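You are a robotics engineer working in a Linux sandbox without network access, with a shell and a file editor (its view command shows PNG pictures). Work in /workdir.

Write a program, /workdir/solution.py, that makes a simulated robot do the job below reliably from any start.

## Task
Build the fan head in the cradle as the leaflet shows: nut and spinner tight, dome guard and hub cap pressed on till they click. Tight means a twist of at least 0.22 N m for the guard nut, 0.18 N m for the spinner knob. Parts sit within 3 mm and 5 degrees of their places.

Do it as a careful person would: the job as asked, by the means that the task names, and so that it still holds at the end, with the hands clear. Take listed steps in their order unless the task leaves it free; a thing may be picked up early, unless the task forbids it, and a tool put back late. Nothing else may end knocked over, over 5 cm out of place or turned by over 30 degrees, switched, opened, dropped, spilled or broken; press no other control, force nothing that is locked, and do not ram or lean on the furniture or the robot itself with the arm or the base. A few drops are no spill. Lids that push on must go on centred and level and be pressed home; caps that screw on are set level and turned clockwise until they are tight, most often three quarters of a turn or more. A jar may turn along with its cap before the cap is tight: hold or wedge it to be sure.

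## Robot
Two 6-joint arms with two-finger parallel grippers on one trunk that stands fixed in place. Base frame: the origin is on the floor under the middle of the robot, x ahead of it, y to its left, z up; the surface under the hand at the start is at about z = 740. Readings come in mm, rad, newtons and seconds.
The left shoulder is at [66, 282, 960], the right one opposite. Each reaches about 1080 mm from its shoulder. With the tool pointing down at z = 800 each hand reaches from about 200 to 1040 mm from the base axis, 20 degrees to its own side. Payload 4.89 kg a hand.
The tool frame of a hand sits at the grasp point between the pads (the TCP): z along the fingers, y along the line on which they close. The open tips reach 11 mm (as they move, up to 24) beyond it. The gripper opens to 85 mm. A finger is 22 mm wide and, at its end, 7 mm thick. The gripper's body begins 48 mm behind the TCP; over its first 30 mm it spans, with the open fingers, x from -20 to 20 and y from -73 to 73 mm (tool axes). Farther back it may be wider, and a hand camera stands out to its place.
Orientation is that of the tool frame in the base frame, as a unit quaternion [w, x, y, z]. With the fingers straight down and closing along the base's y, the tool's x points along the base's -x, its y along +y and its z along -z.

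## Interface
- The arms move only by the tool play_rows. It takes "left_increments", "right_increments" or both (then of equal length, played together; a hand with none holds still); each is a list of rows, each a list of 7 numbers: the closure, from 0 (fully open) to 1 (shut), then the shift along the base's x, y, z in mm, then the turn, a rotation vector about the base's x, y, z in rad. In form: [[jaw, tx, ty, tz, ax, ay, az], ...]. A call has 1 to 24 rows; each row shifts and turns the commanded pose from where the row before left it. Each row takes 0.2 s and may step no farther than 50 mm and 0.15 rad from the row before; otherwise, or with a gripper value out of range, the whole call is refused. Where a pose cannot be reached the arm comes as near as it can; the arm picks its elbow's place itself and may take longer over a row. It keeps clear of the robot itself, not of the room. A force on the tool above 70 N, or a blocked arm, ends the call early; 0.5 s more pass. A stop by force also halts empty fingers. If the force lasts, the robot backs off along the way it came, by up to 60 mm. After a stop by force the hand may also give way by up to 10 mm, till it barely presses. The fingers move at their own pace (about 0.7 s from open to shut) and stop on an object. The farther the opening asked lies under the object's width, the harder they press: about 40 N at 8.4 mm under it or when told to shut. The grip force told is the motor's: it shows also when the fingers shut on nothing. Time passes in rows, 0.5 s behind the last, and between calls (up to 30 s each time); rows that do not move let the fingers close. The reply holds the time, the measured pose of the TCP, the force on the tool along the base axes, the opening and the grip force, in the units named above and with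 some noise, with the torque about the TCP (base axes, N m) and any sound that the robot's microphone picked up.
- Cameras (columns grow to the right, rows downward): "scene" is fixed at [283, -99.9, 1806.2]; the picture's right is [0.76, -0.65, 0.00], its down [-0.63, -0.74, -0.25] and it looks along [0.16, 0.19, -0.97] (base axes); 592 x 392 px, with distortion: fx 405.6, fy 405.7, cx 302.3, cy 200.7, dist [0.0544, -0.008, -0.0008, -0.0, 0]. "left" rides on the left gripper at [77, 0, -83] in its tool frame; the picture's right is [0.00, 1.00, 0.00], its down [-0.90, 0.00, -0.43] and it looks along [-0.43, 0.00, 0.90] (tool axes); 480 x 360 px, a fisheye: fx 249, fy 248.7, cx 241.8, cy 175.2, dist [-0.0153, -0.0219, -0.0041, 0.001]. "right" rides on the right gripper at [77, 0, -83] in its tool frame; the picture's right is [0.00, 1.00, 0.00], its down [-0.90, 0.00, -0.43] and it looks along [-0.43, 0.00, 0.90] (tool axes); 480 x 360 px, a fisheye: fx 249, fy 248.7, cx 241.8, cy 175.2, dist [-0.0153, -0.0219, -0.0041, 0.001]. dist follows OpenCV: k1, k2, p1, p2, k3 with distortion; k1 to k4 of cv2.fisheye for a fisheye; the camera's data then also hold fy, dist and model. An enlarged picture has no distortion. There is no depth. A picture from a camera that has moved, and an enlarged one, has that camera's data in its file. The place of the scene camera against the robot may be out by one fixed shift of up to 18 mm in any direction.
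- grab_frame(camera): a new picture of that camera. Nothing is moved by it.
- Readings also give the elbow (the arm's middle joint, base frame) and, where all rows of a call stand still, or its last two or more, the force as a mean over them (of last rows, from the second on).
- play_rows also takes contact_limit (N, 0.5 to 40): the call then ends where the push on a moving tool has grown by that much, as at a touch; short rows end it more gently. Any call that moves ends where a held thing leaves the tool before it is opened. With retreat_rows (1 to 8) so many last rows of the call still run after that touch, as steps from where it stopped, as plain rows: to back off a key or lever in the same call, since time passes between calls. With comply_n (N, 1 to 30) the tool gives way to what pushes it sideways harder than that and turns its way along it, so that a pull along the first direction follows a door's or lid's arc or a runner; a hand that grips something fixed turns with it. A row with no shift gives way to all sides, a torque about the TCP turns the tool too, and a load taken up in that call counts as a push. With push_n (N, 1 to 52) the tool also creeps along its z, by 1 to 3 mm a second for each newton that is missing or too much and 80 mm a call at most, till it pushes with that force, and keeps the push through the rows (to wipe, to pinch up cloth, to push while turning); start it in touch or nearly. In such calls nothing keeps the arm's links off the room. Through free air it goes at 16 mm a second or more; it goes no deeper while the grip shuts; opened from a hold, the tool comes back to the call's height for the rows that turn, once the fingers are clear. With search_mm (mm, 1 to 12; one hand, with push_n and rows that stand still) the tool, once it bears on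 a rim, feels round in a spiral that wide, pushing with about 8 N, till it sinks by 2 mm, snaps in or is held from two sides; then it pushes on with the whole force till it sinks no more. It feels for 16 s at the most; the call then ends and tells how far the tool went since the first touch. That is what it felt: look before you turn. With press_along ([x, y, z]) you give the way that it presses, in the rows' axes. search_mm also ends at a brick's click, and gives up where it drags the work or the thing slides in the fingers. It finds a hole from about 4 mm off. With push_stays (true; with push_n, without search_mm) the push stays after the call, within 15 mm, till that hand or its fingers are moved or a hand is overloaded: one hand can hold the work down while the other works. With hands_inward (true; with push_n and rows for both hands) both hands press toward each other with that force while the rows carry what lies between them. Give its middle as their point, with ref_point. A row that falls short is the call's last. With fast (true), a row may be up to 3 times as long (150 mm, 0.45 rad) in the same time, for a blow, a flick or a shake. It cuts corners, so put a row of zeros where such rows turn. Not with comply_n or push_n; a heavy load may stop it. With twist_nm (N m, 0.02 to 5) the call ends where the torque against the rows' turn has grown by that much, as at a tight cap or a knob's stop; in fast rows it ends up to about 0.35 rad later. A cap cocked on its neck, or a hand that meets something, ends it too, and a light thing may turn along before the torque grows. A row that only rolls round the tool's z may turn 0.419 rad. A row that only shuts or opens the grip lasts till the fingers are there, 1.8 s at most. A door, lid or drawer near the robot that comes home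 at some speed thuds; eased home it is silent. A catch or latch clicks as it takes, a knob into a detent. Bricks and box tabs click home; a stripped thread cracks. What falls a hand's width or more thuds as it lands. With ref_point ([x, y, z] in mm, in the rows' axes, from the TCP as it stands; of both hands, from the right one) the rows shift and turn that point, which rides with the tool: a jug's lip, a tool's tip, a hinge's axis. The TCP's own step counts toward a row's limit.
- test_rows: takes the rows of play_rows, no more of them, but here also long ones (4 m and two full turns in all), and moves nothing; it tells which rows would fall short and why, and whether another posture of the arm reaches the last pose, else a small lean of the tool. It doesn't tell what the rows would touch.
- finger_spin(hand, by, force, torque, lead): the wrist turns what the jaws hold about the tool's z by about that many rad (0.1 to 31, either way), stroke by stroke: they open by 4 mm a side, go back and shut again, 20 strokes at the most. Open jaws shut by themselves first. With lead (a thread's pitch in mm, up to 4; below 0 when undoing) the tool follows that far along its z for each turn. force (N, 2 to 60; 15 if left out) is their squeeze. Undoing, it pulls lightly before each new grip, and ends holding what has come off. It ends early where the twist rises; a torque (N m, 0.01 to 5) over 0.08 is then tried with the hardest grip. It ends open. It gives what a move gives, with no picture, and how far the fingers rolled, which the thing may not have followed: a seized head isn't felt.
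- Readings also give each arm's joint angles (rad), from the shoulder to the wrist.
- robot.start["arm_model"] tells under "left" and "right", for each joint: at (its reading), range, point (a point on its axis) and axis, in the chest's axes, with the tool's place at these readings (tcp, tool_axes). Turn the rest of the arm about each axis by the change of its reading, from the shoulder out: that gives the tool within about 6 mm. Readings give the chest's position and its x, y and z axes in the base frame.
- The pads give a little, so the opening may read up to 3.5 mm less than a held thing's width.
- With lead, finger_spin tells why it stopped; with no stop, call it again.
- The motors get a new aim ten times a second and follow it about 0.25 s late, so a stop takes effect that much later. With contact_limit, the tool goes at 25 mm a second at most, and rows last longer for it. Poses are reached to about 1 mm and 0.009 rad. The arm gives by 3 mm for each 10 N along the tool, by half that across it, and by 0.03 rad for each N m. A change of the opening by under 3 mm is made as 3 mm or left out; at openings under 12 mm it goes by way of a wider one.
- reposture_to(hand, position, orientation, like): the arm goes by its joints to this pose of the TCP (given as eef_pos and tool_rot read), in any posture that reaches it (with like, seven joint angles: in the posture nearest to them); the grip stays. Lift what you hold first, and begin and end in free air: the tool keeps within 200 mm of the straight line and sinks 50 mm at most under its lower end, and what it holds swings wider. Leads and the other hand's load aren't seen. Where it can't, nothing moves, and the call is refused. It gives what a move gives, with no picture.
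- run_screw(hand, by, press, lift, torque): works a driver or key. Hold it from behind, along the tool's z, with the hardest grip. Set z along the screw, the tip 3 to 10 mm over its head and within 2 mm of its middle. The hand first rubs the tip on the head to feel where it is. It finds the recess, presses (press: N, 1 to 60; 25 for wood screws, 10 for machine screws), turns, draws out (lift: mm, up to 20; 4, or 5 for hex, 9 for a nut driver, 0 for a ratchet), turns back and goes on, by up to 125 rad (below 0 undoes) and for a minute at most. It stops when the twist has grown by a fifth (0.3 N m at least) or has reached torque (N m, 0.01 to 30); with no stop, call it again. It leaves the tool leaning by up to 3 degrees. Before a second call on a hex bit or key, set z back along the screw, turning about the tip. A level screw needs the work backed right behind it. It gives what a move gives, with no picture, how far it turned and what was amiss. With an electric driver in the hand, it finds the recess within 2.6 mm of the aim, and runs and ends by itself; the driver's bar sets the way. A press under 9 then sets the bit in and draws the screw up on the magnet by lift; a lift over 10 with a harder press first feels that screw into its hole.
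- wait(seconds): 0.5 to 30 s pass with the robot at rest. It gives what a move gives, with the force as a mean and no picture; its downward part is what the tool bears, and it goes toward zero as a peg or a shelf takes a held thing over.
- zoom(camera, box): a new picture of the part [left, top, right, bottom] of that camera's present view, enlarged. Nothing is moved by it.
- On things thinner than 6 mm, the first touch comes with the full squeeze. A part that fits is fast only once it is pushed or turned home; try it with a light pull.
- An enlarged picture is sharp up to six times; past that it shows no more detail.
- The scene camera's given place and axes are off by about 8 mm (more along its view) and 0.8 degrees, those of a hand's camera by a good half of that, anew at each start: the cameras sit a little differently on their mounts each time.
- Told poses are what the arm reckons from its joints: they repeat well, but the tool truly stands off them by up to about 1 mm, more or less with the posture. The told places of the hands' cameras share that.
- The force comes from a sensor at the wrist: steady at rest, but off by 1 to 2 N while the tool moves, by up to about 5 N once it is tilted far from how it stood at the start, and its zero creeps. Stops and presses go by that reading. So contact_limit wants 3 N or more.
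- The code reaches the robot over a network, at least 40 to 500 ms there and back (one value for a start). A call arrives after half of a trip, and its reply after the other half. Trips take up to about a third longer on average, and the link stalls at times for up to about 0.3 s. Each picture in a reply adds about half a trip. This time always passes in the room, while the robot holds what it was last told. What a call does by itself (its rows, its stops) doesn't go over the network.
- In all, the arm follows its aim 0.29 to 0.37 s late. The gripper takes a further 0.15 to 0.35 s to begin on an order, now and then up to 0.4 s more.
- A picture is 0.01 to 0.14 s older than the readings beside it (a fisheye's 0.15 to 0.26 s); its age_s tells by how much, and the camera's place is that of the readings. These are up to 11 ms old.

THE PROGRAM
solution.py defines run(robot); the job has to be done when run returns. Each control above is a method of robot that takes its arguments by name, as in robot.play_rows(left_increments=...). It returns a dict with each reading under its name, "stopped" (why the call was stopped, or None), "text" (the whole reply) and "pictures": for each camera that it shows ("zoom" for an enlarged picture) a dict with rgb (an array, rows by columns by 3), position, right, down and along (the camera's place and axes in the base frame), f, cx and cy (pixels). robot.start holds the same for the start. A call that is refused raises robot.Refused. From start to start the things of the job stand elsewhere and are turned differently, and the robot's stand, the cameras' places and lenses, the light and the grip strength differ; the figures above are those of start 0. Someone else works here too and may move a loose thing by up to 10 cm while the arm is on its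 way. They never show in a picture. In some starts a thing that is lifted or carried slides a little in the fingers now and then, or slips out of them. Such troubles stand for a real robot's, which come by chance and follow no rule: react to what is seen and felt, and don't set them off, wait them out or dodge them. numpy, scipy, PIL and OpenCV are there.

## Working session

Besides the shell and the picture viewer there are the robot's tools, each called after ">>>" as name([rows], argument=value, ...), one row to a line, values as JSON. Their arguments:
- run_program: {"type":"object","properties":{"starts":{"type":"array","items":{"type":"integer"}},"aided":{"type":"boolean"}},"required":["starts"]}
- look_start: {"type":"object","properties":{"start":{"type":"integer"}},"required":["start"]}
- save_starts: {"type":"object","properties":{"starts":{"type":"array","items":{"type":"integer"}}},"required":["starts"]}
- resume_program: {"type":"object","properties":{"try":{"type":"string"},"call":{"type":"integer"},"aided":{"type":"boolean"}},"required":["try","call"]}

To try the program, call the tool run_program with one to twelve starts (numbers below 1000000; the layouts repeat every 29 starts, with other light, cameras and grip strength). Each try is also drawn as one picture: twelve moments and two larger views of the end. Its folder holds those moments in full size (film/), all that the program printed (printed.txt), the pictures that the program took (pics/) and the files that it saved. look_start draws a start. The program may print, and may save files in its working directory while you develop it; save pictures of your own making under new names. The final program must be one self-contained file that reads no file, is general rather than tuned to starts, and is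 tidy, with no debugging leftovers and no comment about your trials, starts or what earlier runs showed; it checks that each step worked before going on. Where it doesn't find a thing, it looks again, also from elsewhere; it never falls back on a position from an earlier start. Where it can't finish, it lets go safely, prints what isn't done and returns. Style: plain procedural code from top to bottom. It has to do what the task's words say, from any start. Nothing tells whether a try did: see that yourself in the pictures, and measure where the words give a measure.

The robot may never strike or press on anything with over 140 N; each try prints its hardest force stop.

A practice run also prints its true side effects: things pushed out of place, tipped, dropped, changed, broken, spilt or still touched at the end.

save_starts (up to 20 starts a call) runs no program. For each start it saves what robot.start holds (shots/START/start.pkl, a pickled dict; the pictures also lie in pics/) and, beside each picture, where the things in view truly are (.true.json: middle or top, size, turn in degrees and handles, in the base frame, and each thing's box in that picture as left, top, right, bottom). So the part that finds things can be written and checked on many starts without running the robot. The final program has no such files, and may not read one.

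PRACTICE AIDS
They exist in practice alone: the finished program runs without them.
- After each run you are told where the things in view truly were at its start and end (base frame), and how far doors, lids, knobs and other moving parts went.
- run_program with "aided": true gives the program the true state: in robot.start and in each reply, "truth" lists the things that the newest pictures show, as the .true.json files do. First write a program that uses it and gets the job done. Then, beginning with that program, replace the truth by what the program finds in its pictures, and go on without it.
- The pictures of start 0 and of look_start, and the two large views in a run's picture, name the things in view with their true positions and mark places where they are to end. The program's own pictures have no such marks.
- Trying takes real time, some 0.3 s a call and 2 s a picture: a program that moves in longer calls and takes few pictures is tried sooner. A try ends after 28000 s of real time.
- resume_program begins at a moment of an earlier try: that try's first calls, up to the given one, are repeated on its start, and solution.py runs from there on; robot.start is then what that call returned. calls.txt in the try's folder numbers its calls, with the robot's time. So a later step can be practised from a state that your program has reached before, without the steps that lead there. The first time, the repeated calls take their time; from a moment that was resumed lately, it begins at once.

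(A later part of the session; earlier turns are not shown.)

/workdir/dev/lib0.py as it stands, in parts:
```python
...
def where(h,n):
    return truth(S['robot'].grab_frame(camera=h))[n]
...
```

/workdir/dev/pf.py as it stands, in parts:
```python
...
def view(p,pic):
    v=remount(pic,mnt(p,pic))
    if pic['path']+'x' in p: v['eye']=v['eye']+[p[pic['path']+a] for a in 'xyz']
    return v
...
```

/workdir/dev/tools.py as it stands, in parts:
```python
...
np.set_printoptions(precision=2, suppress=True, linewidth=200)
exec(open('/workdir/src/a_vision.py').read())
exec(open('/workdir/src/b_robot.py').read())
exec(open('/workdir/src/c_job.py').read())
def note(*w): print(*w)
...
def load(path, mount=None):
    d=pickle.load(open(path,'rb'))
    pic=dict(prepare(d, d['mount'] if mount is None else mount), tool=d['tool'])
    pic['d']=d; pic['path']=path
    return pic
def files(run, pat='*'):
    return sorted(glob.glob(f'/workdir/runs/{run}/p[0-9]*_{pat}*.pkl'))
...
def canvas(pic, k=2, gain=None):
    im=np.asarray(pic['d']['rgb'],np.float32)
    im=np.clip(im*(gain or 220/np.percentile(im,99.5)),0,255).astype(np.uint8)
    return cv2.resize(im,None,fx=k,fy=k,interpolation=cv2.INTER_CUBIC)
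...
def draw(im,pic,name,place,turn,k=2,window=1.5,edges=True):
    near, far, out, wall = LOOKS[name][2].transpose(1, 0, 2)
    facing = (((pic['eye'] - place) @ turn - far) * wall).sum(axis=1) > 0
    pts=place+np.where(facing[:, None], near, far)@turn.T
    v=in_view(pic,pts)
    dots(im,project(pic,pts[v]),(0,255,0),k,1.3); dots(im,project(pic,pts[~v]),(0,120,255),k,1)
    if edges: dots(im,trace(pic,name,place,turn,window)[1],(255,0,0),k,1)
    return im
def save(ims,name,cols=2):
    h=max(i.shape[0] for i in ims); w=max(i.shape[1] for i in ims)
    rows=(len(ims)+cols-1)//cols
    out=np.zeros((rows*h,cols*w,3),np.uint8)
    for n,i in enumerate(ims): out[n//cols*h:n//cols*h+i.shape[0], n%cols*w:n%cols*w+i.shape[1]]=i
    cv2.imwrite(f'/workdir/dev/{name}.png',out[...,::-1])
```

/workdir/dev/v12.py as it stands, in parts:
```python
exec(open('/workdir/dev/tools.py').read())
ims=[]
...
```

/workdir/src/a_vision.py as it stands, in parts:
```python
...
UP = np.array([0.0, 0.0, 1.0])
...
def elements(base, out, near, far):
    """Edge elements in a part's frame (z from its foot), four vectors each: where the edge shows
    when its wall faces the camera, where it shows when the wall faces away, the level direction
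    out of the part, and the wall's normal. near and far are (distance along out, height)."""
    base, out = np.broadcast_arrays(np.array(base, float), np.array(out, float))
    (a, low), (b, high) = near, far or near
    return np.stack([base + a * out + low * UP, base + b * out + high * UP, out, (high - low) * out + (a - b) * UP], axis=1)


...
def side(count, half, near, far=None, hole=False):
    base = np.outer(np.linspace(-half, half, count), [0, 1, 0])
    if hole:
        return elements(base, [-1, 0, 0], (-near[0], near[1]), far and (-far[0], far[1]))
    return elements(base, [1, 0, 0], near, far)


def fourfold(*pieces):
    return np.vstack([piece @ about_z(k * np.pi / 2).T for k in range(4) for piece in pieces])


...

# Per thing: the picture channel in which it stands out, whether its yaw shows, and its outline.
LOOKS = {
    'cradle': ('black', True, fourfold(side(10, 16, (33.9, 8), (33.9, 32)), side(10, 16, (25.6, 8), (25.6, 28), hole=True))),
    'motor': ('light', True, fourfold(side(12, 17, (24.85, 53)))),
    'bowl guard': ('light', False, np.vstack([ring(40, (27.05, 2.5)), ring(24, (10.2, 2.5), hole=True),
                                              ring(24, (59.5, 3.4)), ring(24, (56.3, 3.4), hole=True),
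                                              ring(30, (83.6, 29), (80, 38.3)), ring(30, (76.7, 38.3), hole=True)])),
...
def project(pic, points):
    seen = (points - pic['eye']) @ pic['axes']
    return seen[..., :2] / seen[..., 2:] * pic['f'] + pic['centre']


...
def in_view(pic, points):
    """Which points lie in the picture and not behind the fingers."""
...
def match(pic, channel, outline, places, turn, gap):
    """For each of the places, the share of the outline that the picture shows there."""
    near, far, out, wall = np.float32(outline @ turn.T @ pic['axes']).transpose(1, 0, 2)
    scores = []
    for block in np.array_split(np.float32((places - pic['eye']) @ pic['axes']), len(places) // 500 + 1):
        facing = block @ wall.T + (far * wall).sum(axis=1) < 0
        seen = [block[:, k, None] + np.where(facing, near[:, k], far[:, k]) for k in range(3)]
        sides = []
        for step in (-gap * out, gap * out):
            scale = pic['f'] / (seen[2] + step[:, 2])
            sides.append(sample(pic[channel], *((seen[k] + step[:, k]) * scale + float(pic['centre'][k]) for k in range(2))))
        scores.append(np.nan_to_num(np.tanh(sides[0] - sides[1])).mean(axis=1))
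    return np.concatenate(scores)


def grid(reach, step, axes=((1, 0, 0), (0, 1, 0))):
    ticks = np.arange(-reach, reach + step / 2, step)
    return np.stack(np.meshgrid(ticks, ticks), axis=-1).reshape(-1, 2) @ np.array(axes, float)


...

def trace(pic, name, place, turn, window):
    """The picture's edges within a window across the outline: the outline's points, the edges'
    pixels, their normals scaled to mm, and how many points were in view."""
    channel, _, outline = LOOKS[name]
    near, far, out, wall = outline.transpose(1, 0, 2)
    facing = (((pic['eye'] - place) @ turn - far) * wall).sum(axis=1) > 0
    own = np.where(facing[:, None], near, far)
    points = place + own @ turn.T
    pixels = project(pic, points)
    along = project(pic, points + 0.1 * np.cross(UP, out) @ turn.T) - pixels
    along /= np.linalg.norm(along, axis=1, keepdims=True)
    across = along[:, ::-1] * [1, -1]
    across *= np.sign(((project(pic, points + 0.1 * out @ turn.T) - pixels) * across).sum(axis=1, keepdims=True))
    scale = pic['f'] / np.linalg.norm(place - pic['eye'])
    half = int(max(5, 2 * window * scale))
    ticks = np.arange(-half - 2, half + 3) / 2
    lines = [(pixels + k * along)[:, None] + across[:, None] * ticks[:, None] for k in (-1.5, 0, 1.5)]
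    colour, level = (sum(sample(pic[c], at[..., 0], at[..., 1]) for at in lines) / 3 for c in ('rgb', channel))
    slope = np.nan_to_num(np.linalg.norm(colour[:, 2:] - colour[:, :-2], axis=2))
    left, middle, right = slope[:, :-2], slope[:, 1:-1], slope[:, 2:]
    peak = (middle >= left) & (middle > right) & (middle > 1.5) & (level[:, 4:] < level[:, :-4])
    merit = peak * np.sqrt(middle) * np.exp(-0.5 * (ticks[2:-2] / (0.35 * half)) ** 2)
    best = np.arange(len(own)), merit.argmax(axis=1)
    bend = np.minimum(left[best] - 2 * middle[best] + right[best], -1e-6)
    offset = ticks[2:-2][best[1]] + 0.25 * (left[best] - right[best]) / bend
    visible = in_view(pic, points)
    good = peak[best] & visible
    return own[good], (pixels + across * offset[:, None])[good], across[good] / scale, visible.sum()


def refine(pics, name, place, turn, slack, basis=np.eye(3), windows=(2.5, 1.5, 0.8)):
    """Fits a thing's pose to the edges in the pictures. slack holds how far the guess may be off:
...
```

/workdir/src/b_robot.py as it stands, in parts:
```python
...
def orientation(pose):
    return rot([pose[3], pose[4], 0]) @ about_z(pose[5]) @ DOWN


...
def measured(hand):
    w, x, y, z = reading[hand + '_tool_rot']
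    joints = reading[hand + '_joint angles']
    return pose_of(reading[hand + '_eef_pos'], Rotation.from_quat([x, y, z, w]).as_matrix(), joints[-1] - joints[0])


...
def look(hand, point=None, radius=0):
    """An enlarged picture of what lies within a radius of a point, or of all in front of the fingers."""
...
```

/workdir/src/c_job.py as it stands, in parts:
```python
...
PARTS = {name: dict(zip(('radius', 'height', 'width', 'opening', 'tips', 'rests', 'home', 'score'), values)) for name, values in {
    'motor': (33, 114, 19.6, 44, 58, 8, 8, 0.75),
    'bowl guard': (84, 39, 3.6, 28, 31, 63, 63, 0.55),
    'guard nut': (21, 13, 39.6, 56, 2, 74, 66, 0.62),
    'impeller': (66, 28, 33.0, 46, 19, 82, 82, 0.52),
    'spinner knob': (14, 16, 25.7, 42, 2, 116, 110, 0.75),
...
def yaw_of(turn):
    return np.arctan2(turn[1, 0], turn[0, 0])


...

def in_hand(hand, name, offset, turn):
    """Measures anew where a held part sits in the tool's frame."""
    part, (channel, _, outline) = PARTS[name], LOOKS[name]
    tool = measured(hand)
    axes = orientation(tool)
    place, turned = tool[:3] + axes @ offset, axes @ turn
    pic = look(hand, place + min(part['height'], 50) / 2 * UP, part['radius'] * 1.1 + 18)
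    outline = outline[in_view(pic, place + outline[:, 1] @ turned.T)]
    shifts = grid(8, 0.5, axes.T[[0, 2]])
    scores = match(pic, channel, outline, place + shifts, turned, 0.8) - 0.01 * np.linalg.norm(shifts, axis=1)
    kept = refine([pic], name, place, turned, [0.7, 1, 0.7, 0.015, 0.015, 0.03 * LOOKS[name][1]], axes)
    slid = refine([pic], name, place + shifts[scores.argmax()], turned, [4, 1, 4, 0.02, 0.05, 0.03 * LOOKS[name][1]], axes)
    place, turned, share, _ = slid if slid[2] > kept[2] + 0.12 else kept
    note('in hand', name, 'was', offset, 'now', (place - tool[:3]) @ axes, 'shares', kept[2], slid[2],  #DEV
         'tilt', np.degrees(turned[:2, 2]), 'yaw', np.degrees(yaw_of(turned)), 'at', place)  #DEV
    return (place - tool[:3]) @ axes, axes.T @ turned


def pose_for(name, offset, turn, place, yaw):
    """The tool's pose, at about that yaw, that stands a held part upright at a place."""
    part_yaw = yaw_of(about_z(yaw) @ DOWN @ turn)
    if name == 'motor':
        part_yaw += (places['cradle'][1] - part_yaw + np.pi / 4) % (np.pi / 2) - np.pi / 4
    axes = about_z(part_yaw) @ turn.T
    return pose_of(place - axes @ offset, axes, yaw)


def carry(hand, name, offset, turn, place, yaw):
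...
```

View /workdir/dev/m1.png

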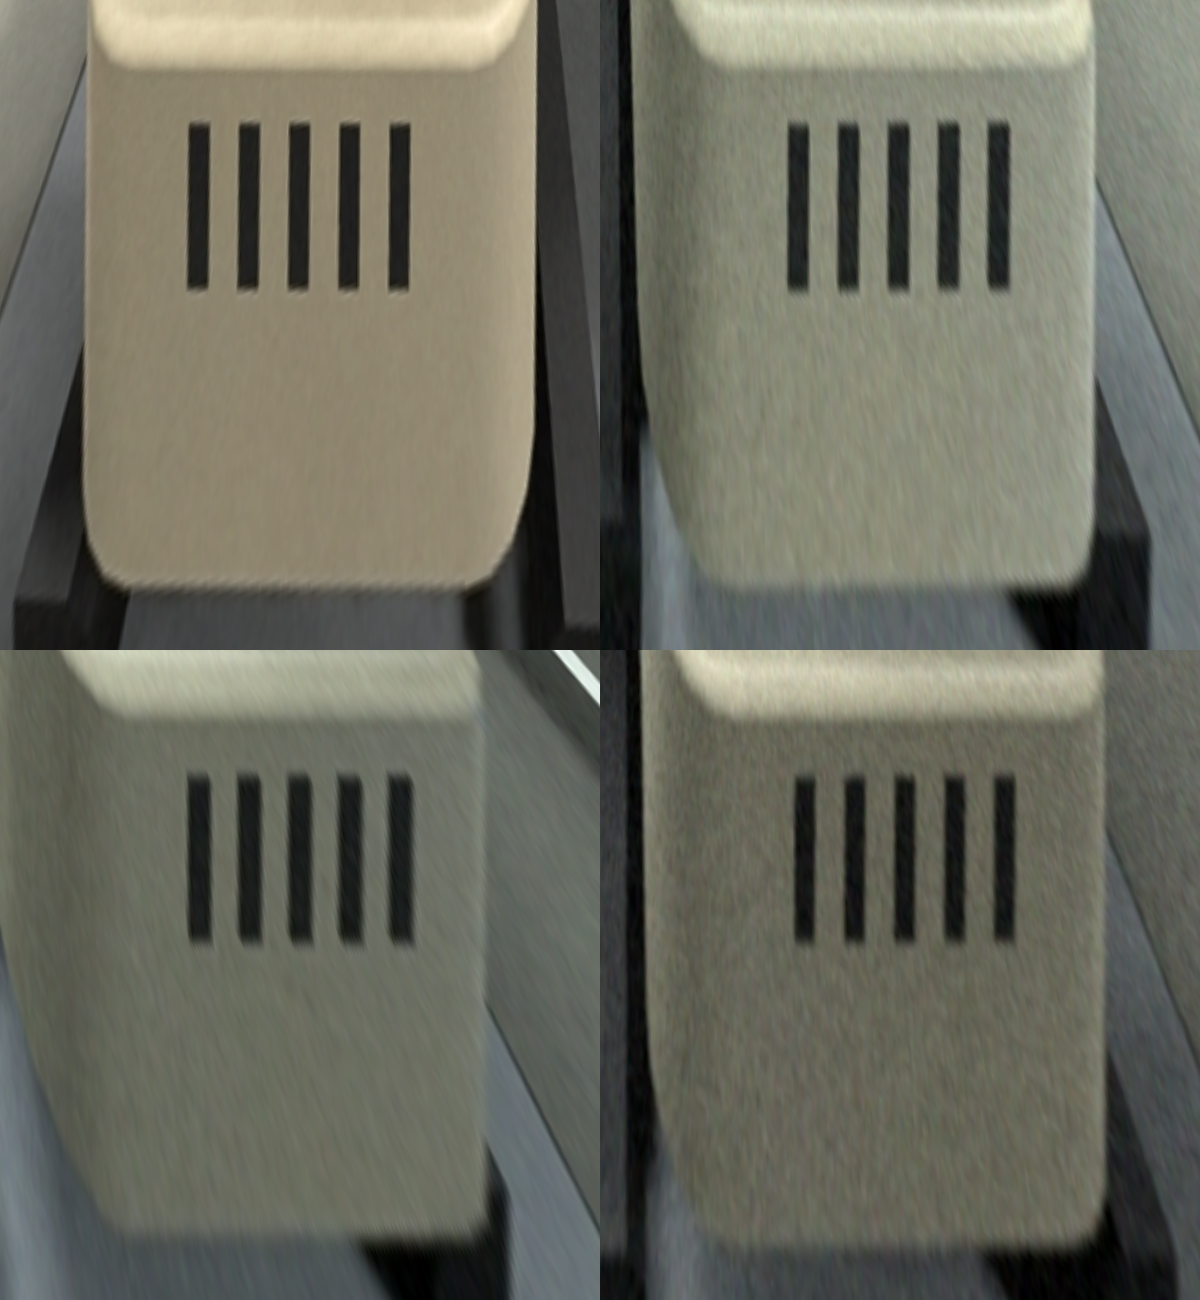

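```bash
cd /workdir && python3 - <<'E'
p='src/a_vision.py'; s=open(p).read()
s=s.replace('''    """Edge elements in a part's frame (z from its foot), four vectors each: where the edge shows
    when its wall faces the camera, where it shows when the wall faces away, the level direction
    out of the part, and the wall's normal. near and far are (distance along out, height)."""''','''    """Edge elements in a part's frame (z from its foot), five vectors each: where the edge shows
    when its wall faces the camera, where it shows when the wall faces away, the direction out of
    the part, the wall's normal and the edge's direction. near and far are (distance along out, height)."""''')
s=s.replace('''    return np.stack([base + a * out + low * UP, base + b * out + high * UP, out, (high - low) * out + (a - b) * UP], axis=1)
''','''    wall = (high - low) * out + (a - b) * UP
    return np.stack([base + a * out + low * UP, base + b * out + high * UP, out, wall, np.cross(UP, out)], axis=1)
''')
s=s.replace('''# Per thing: the picture channel''','''def vents():
    """The five black slots in a side of the motor; they show only from the front."""
    edges = [((y + s * 1.05, z), (-s, 0)) for y in range(-10, 11, 5) for s in (-1, 1) for z in (34, 39.5, 45)]
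    edges += [((y, 39.4 + s * 8.3), (0, -s)) for y in range(-10, 11, 5) for s in (-1, 1)] * 2
    return np.array([[(25, *at), (np.nan,) * 3, (0, *out), (1, 0, -0.15), (0, -out[1], out[0])] for at, out in edges])


# Per thing: the picture channel''')
s=s.replace('''    'bowl guard': ('light', False''','''    'held motor': ('light', True, fourfold(vents(), side(8, 16, (24.85, 53)), side(8, 16, (25, 1.2), (24.85, 53)))),
    'bowl guard': ('light', False''')
s=s.replace('''    near, far, out, wall = np.float32(outline @ turn.T @ pic['axes']).transpose(1, 0, 2)''','''    near, far, out, wall, _ = np.float32(outline @ turn.T @ pic['axes']).transpose(1, 0, 2)''')
s=s.replace('''(far * wall).sum(axis=1) < 0''','''(near * wall).sum(axis=1) < 0''')
a=s.index("def trace("); b=s.index("    along /= np.linalg")
s=s[:a]+'''def showing(pic, outline, place, turn):
    """The points of an outline as the camera sees it, in the thing's frame."""
    near, far, _, wall, _ = outline.transpose(1, 0, 2)
    return np.where((((pic['eye'] - place) @ turn - near) * wall).sum(axis=1, keepdims=True) > 0, near, far)


def trace(pic, name, place, turn, window):
    """The picture's edges within a window across the outline: the outline's points, the edges'
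    pixels, their normals scaled to mm, and how many points were in view."""
    channel, _, outline = LOOKS[name]
    own = showing(pic, outline, place, turn)
    visible = in_view(pic, place + own @ turn.T)
    if not visible.any():
        return own[:0], np.zeros((0, 2)), np.zeros((0, 2)), 0
    own, out, way = own[visible], outline[visible, 2], outline[visible, 4]
    points = place + own @ turn.T
    pixels = project(pic, points)
    along = project(pic, points + 0.1 * way @ turn.T) - pixels
'''+s[b:]
s=s.replace('''    visible = in_view(pic, points)
    good = peak[best] & visible
    return own[good], (pixels + across * offset[:, None])[good], across[good] / scale, visible.sum()''','''    good = peak[best]
    return own[good], (pixels + across * offset[:, None])[good], across[good] / scale, len(own)''')
open(p,'w').write(s)
p='dev/tools.py'; s=open(p).read()
s=s.replace('''    near, far, out, wall = LOOKS[name][2].transpose(1, 0, 2)
    facing = (((pic['eye'] - place) @ turn - far) * wall).sum(axis=1) > 0
    pts=place+np.where(facing[:, None], near, far)@turn.T
''','''    pts=place+showing(pic,LOOKS[name][2],place,turn)@turn.T
''')
open(p,'w').write(s)
p='src/c_job.py'; s=open(p).read()
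a=s.index("def in_hand("); b=s.index("def pose_for(")
s=s[:a]+'''def in_hand(hand, name, offset, turn):
    """Measures anew where a held part sits in the tool's frame."""
    part, tool = PARTS[name], measured(hand)
    axes = orientation(tool)
    place, turned = tool[:3] + axes @ offset, axes @ turn
    pic = look(hand, place + min(part['height'], 50) / 2 * UP, part['radius'] * 1.1 + 18)
    place, turned = fit_held(pic, 'held motor' if name == 'motor' else name, place, turned)
    note('in hand', name, 'was', offset, 'now', (place - tool[:3]) @ axes,  #DEV
         'tilt', np.degrees(turned[:2, 2]), 'yaw', np.degrees(yaw_of(turned)), 'at', place)  #DEV
    return (place - tool[:3]) @ axes, axes.T @ turned


def fit_held(pic, name, place, turn):
    """The pose of a held part: about where it was, unless it clearly slid between the pads."""
    (channel, has_yaw, outline), axes = LOOKS[name], pic['tool'][1]
    outline = outline[in_view(pic, place + showing(pic, outline, place, turn) @ turn.T)]
    shifts = grid(8, 0.5, axes.T[[0, 2]])
    scores = match(pic, channel, outline, place + shifts, turn, 0.8) - 0.01 * np.linalg.norm(shifts, axis=1)
    kept = refine([pic], name, place, turn, [0.7, 1, 0.7, 0.015, 0.015, 0.03 * has_yaw], axes)
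    slid = refine([pic], name, place + shifts[scores.argmax()], turn, [4, 1, 4, 0.02, 0.05, 0.03 * has_yaw], axes)
    note('   shares', kept[2], slid[2], (kept[0] - place) @ axes, (slid[0] - place) @ axes)  #DEV
    if slid[2] > max(kept[2] + 0.12, 0.5):
        return slid[:2]
    return kept[:2] if kept[2] > 0.3 else (place, turn)


'''+s[b:]
open(p,'w').write(s)
E
cat > dev/v11.py <<'E'
exec(open('/workdir/dev/tools.py').read())
ims=[]
for run in sys.argv[2:]:
    f=files(run,'in_hand_'+sys.argv[1])
    if not f: continue
    p=load(f[0]); name=p['d']['name']; st=p['d']['state']
    name='held motor' if name=='motor' else name
    tcp,axes,w=p['tool']
    place,turn=tcp+axes@st['offset'],axes@st['turn']
    print(run); a,t=fit_held(p,name,place,turn); print('      tilt',np.degrees(t[:2,2]),np.degrees(yaw_of(t)))
    for d in ([5.5,0,0],[0,0,-5.5],[-4,0,-4]):
        b,u=fit_held(p,name,a+axes@d,t)
    ims.append(draw(canvas(p,1),p,name,a,t,k=1,edges=True))
save(ims,'m1',3)
E
python3 dev/v11.py motor 026_start{1,2,3,4,5,6,7,8} 025_start0 | sed 's/\(0\.[0-9][0-9]\)[0-9]*/\1/g'
```

```text
026_start1
   shares 0.88 0.60 [ 1.16 -0.88 -0.44] [ 2.72 -0.87 -7.73]
      tilt [ 0.48 -0.24] 90.04
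   shares 0.25 0.88 [-0.8   0.56 -0.44] [-5.35 -0.01 -0.2 ]
   shares 0.73 0.88 [ 0.82 -0.06  1.39] [ 0.15 -0.01  5.28]
   shares 0.19 0.88 [ 0.22 -0.27  0.06] [ 4.15 -0.01  3.8 ]
026_start2
   shares 0.97 0.97 [-0.09 -0.08 -0.82] [-0.01 -0.08 -1.17]
      tilt [-0.33 -0.07] 0.29
   shares 0.23 0.97 [-0.1   1.31 -0.  ] [-5.41  0.01 -0.44]
   shares 0.64 0.97 [ 1.09 -0.02  0.34] [0.09 0.01 5.06]
   shares 0.26 0.97 [ 0.6  -0.45  0.09] [4.09 0.   3.56]
026_start3
   shares 0.88 0.93 [ 0.54  0.42 -0.11] [ 0.67  0.41 -0.46]
      tilt [-0.36 -0.26] 0.36
   shares 0.40 0.93 [ 0.22 -0.43  0.35] [-5.36 -0.   -0.42]
   shares 0.69 0.93 [ 1.17 -0.22  0.6 ] [0.17 0.   4.99]
   shares 0.35 0.93 [ 0.14 -0.15  0.08] [ 4.27 -0.03  3.07]
026_start4
   shares 0.55 0.88 [0.73 0.8  0.02] [0.67 0.64 3.44]
      tilt [0.2  0.13] 89.23145987283311
   shares 0.35 0.95 [-0.12  0.5   0.1 ] [-5.26 -0.01 -1.06]
   shares 0.59 0.95 [0.71 0.25 1.03] [ 0.24 -0.01  4.44]
   shares 0.40 0.95 [ 0.17 -0.14  0.19] [4.22 0.01 3.01]
026_start5
   shares 0.93 0.87 [-0.12  0.94 -0.45] [ 0.1   0.99 -1.29]
      tilt [-0.12 -0.26] 89.89403088133065
   shares 0.27 0.93 [-0.12 -1.1   0.14] [-5.36  0.02 -0.66]
   shares 0.70 0.93 [1.06 0.13 0.93] [0.13 0.02 4.85]
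   shares 0.33 0.93 [ 0.52 -1.11  0.21] [4.13 0.02 3.38]
026_start6
   shares 0.92 0.72 [ 0.11 -0.91 -0.33] [-1.34 -0.62  5.43]
      tilt [ 0.16 -0.29] -0.25
   shares 0.36 0.92 [-0.1  -0.03 -0.  ] [-5.43 -0.1  -0.29]
   shares 0.67 0.88 [ 1.23 -0.02  0.72] [ 0.1  -0.09  5.14]
   shares 0.32 0.88 [0.16 0.02 0.28] [ 4.1  -0.09  3.64]
026_start7
   shares 0.93 0.95 [ 0.35  0.96 -0.13] [ 0.82  0.84 -2.26]
      tilt [ 0.12 -0.29] 0.31
   shares 0.36 0.95 [-0.48 -1.58 -0.34] [-4.98 -0.08 -2.35]
   shares 0.63 0.95 [ 1.12 -0.25  0.11] [ 0.53 -0.08  3.1 ]
   shares 0.35 0.95 [ 0.54 -0.25  0.17] [ 4.5  -0.08  1.75]
026_start8
   shares 0.92 0.92 [-0.04  0.25 -0.25] [-0.01  0.29 -0.4 ]
      tilt [ 0.29 -0.17] 90.30
   shares 0.22 0.92 [0.91 0.73 0.03] [-5.52  0.18 -0.1 ]
   shares 0.45 0.92 [0.21 0.13 0.43] [0.02 0.15 5.29]
   shares 0.25 0.92 [ 0.62  0.02 -0.19] [4.02 0.15 3.79]
025_start0
   shares 0.91 0.91 [ 0.35 -0.11 -0.01] [ 0.4  -0.12 -0.06]
      tilt [-0.19  0.15] 89.7659797054018
   shares 0.3 0.88 [-0.54  0.36  0.23] [-4.79  0.1  -2.91]
   shares 0.56 0.88 [1.19 0.16 0.29] [0.72 0.1  2.55]
   shares 0.31 0.89 [0.26 1.19 0.1 ] [ 4.18 -0.02  3.32]
```

View /workdir/dev/m1.png

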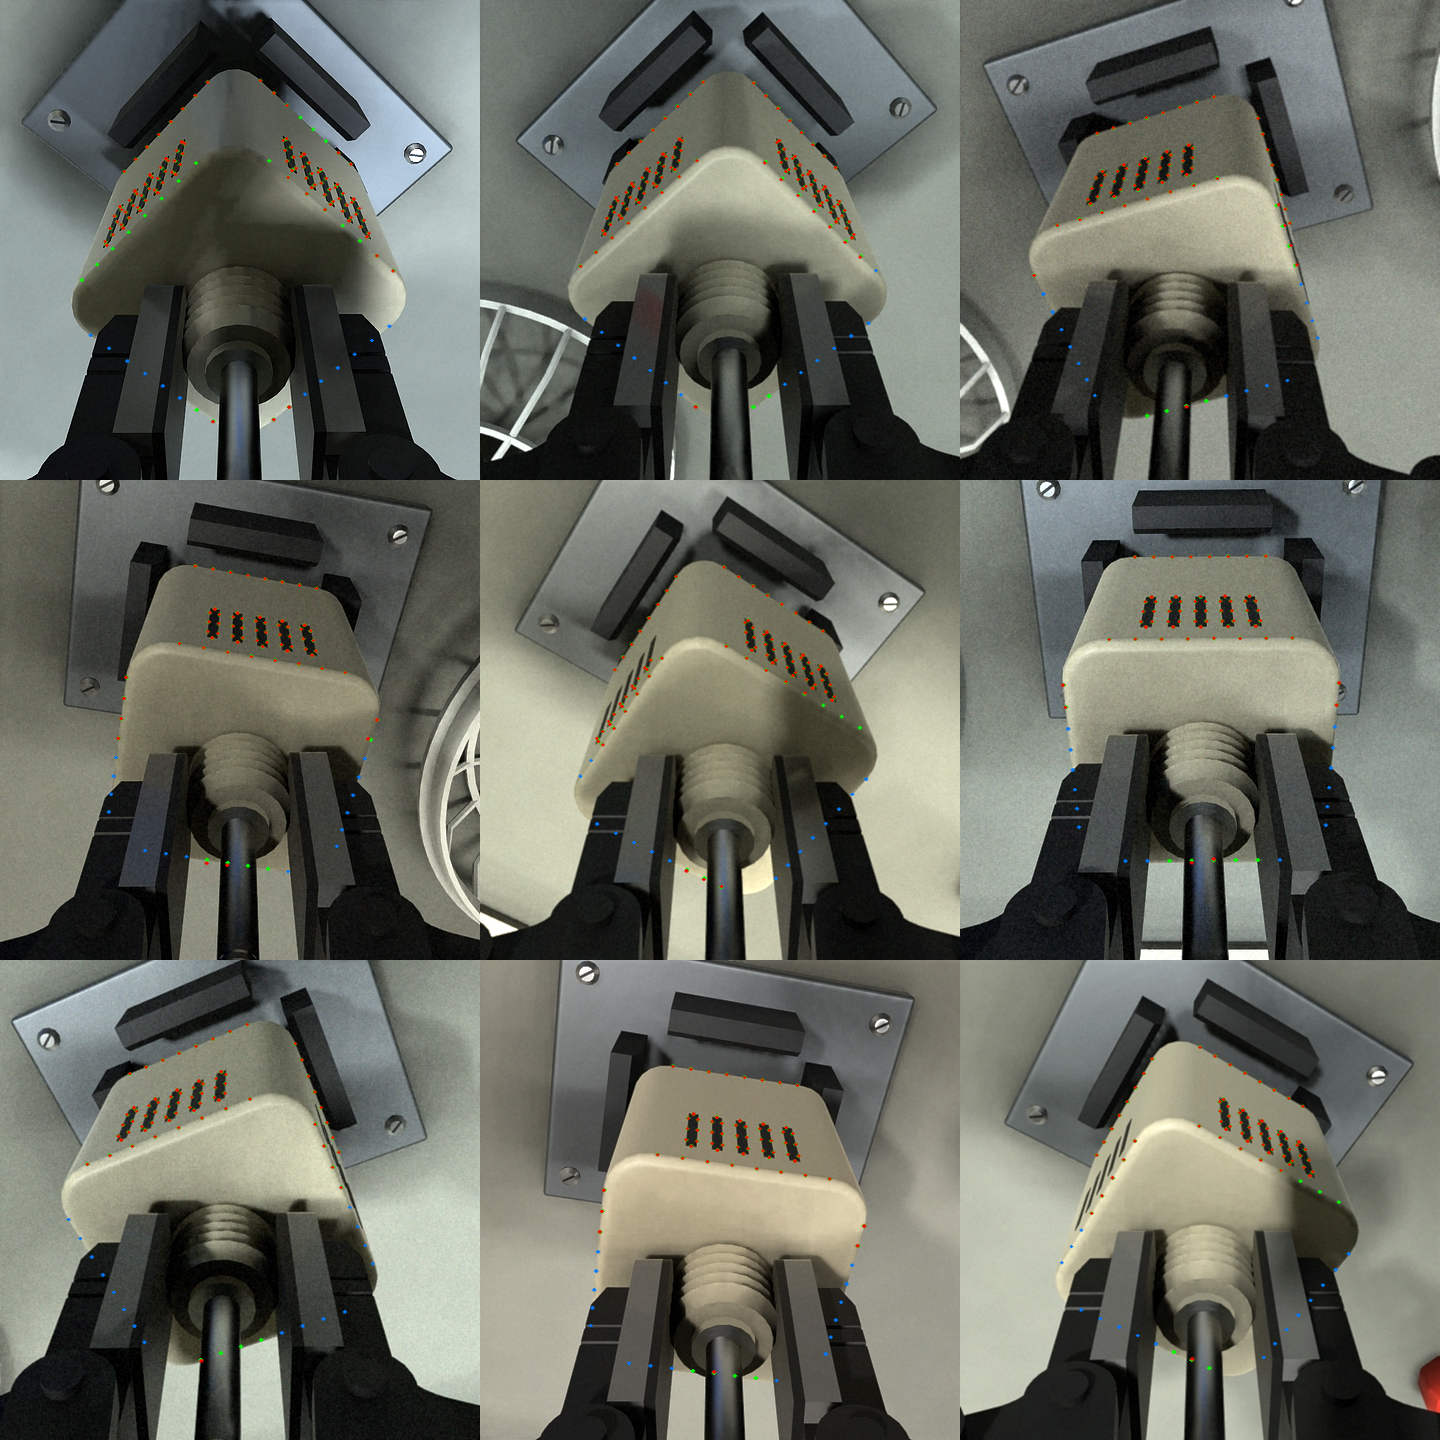

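```bash
cd /workdir && python3 - <<'E'
p='src/c_job.py'; s=open(p).read()
s=s.replace("""    shifts = grid(8, 0.5, axes.T[[0, 2]])
""","""    shifts = np.vstack([grid(8, 0.5, axes.T[[0, 2]]) + y * axes[:, 1] for y in (-1, 0, 1)])
""")
s=s.replace("""[4, 1, 4, 0.02, 0.05, 0.03 * has_yaw]""","""[6, 1, 8, 0.02, 0.05, 0.03 * has_yaw]""")
open(p,'w').write(s)
E
python3 dev/v11.py dome 026_start{3,6,7,8} 025_start{0,1} | sed 's/\(0\.[0-9][0-9]\)[0-9]*/\1/g'
```

```text
026_start3
   shares 0.68 0.68 [-0.34  0.67  0.18] [-0.38  0.67  0.22]
      tilt [-0.26  0.06] 1.726968945408642e-05
   shares 0.23 0.67 [-0.82  0.02  0.25] [-5.55  0.03  0.05]
   shares 0.31 0.67 [-0.63 -0.14  0.58] [ 0.01 -0.02  5.48]
   shares 0.24 0.68 [-0.06 -0.31 -0.19] [3.94 0.03 4.05]
026_start6
   shares 0.33 0.63 [-0.12 -0.62 -0.29] [ 0.08 -2.49  0.38]
      tilt [-0.38 -0.22] -0.00
   shares 0.29 0.5 [-0.41  0.35  0.43] [-4.98 -0.78 -1.55]
   shares 0.37 0.64 [-0.14 -0.62  0.4 ] [ 0.04 -0.04  5.49]
   shares 0.22 0.64 [-0.31 -0.08  0.06] [ 4.04 -0.04  3.99]
026_start7
   shares 0.70 0.70 [ 0.13 -0.28  0.24] [ 0.08 -0.31  0.3 ]
      tilt [-0.27 -0.21] -0.11
   shares 0.26 0.70 [-0.5  -0.15  0.46] [-5.51 -0.    0.03]
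   shares 0.35 0.71 [-0.53  0.03 -0.15] [-0.06  0.02  5.56]
   shares 0.35 0.71 [ 0.55 -0.46 -0.6 ] [3.94 0.02 4.06]
026_start8
   shares 0.71 0.71 [-0.5  -0.09  0.42] [-0.59 -0.09  0.5 ]
      tilt [-0.31  0.08] 0.00
   shares 0.31 0.71 [-0.25 -0.15  0.38] [-5.59 -0.    0.07]
   shares 0.37 0.71 [-0.62 -0.36  0.91] [-0.09 -0.    5.57]
   shares 0.35 0.71 [ 0.12 -0.25  0.12] [ 3.91 -0.    4.07]
025_start0
   shares 0.63 0.61 [-0.09 -0.34  0.03] [-0.09 -0.35  0.03]
      tilt [-0.19  0.12] -0.11
   shares 0.22 0.62 [-0.23 -0.28 -0.08] [-5.5  -0.02  0.  ]
   shares 0.35 0.61 [-0.27 -0.33  0.7 ] [ 0.   -0.02  5.51]
   shares 0.26 0.63 [ 0.01 -0.05  0.14] [ 4. -0.  4.]
```

View /workdir/dev/m1.png

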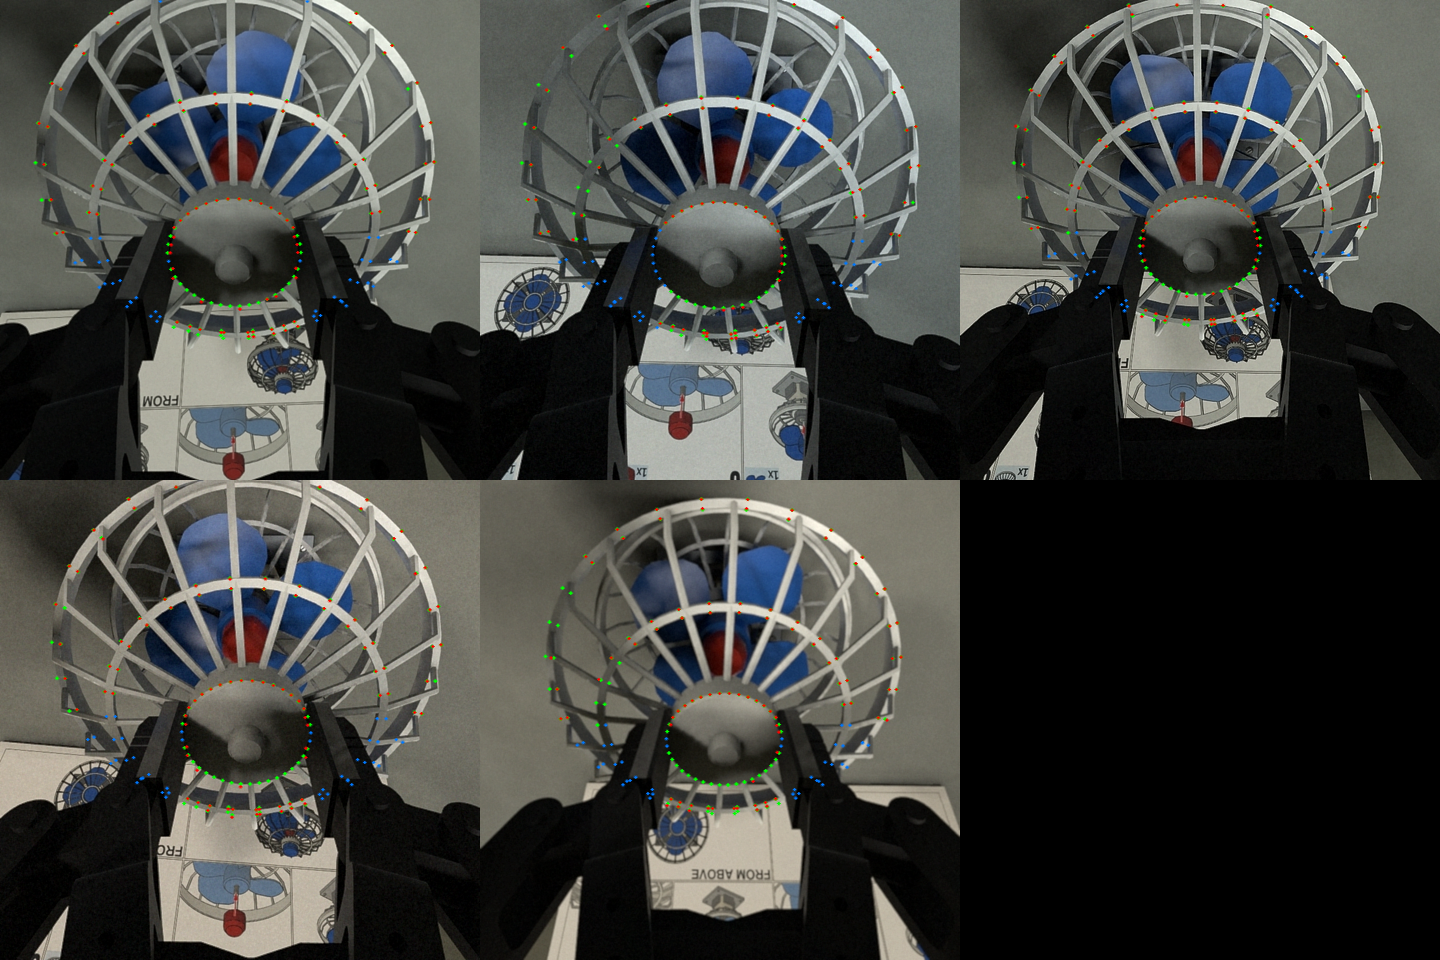

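```bash
cd /workdir && grep -H "MOVED\|  ! " runs/02[56]_start*/log.txt | sed 's/runs\///; s/log.txt//; s/  */ /g' | grep -v "finger_spin" | cut -c1-200 | head -60; grep -h "spin " runs/026_start3/log.txt | cut -c1-260
```

```text
025_start0/:[ 322.6] ! play_rows ['left hand out of reach, approached as far as the arm can: row 5 (row 5: joint 6 at its end (1 is at the shoulder); short by 1.0 mm and 0.122 rad)']
025_start0/:[ 323.5] ! play_rows ['left hand out of reach, approached as far as the arm can: row 1 (row 1: joint 6 at its end (1 is at the shoulder); short by 1.0 mm and 0.122 rad)']
025_start0/:[ 438.2] ! play_rows ['left hand out of reach, approached as far as the arm can: row 5 (row 5: joint 6 at its end (1 is at the shoulder); short by 1.0 mm and 0.122 rad)']
025_start0/:[ 439.2] ! play_rows ['left hand out of reach, approached as far as the arm can: row 1 (row 1: joint 6 at its end (1 is at the shoulder); short by 1.0 mm and 0.122 rad)']
025_start0/:[ 596.4] ! play_rows ['left hand out of reach, approached as far as the arm can: row 5 (row 5: joint 6 at its end (1 is at the shoulder); short by 1.0 mm and 0.105 rad)']
025_start0/:[ 597.4] ! play_rows ['left hand out of reach, approached as far as the arm can: row 1 (row 1: joint 6 at its end (1 is at the shoulder); short by 1.0 mm and 0.122 rad)']
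025_start0/:[ 708.0] ! play_rows ['left hand out of reach, approached as far as the arm can: row 5 (row 5: joint 6 at its end (1 is at the shoulder); short by 1.0 mm and 0.122 rad)']
025_start0/:[ 708.9] ! play_rows ['left hand out of reach, approached as far as the arm can: row 1 (row 1: joint 6 at its end (1 is at the shoulder); short by 1.0 mm and 0.122 rad)']
025_start0/:[ 785.6] ! play_rows ['heard: snap']
025_start0/:[ 837.0] ! play_rows ['heard: snap']
026_start1/:[ 147.6] MOVED hub cap [ 520. -105. 746. 0.] -> [ 502. -172. 746. 0.] [740.0, 752.0]
026_start1/:[ 150.7] MOVED hub cap [ 502. -172. 746. 0.] -> [ 499. -183. 746. 0.] [740.0, 752.0]
026_start2/:[ 242.3] MOVED bowl guard [540. 70. 824. 4.] -> [540. 71. 822. 0.] [803.0, 842.0]
026_start3/:[ 139.4] MOVED hub cap [681. 106. 746. 0.] -> [730. 38. 746. 0.] [740.0, 752.0]
026_start3/:[ 408.4] MOVED guard nut [590. 120. 820. 0.] -> [590. 120. 817. 0.] [810.0, 823.0]
026_start3/:[ 478.0] MOVED guard nut [590. 120. 817. 0.] -> [590. 120. 814. 0.] [807.0, 820.0]
026_start3/:[ 690.2] MOVED spinner knob [590. 121. 864. 0.] -> [590. 120. 861. 0.] [853.0, 870.0]
026_start3/:[ 864.3] ! play_rows ['heard: snap']
026_start3/:[ 923.8] ! play_rows ['heard: snap']
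026_start4/:[ 162.7] MOVED hub cap [411. -3. 746. 0.] -> [403. -3. 746. 0.] [740.0, 752.0]
026_start6/:[ 271.2] MOVED guard nut [540. -30. 820. 0.] -> [540. -30. 817. 0.] [810.0, 823.0]
026_start6/:[ 334.1] MOVED guard nut [540. -30. 817. 0.] -> [540. -30. 814. 0.] [807.0, 820.0]
026_start6/:[ 519.4] MOVED spinner knob [540. -30. 864. 0.] -> [540. -30. 861. 0.] [853.0, 870.0]
026_start6/:[ 656.7] MOVED dome guard [ 562. -202. 769. 0.] -> [ 562. -205. 769. 0.] [740.0, 798.0]
026_start6/:[ 680.4] ! play_rows ['heard: snap']
026_start6/:[ 723.8] ! play_rows ['heard: snap']
026_start7/:[ 120.9] ! play_rows ['heard: thud', 'stopped in row 6 (left hand): the held thing left the tool; the commanded pose is now the measured one']
026_start7/:[ 285.7] MOVED guard nut [439. 20. 820. 0.] -> [440. 20. 817. 0.] [810.0, 823.0]
026_start7/:[ 348.1] MOVED guard nut [440. 20. 817. 0.] -> [440. 20. 814. 0.] [807.0, 820.0]
026_start7/:[ 543.8] MOVED spinner knob [440. 20. 864. 0.] -> [440. 20. 861. 0.] [853.0, 870.0]
026_start7/:[ 698.0] ! play_rows ['heard: snap']
026_start7/:[ 698.9] ! play_rows ['stopped in row 3 (right hand): the held thing left the tool; the commanded pose is now the measured one']
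026_start7/:[ 737.4] ! play_rows ['heard: snap']
026_start7/:[ 743.8] ! play_rows ['stopped in row 3 (right hand): the held thing left the tool; the commanded pose is now the measured one']
026_start8/:[ 231.2] ! play_rows ['heard: thud', 'stopped in row 6 (left hand): the held thing left the tool; the commanded pose is now the measured one']
026_start8/:[ 384.6] MOVED guard nut [489. 71. 820. 0.] -> [490. 70. 817. 0.] [810.0, 823.0]
026_start8/:[ 449.5] MOVED guard nut [490. 70. 817. 0.] -> [490. 70. 814. 0.] [807.0, 820.0]
026_start8/:[ 641.0] MOVED spinner knob [490. 70. 864. 0.] -> [489. 71. 861. 0.] [853.0, 870.0]
026_start8/:[ 805.4] ! play_rows ['heard: snap']
026_start8/:[ 850.0] ! play_rows ['heard: snap']
[ 408.4] spin fingers rolled: 15.708; strokes: 7 [589.9  119.8  833.6    0.     0.     0.02]
[ 478.0] spin fingers rolled: 15.708; strokes: 7 [589.6  120.1  831.3    0.     0.     0.01]
[ 520.0] spin fingers rolled: 6.475; strokes: 5; stopped: the twist at the wrist rose to the torque asked for [589.8  119.8  833.5    0.01  -0.    -0.4 ]
[ 690.2] spin fingers rolled: 15.708; strokes: 7 [589.9  120.3  877.4   -0.     0.     0.01]
[ 759.4] spin fingers rolled: 15.708; strokes: 7 [589.5  120.2  877.5    0.01   0.     0.01]
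[ 799.8] spin fingers rolled: 6.545; strokes: 5; stopped: the twist at the wrist rose to the torque asked for [589.2  120.7  878.7   -0.     0.    -0.78]
```

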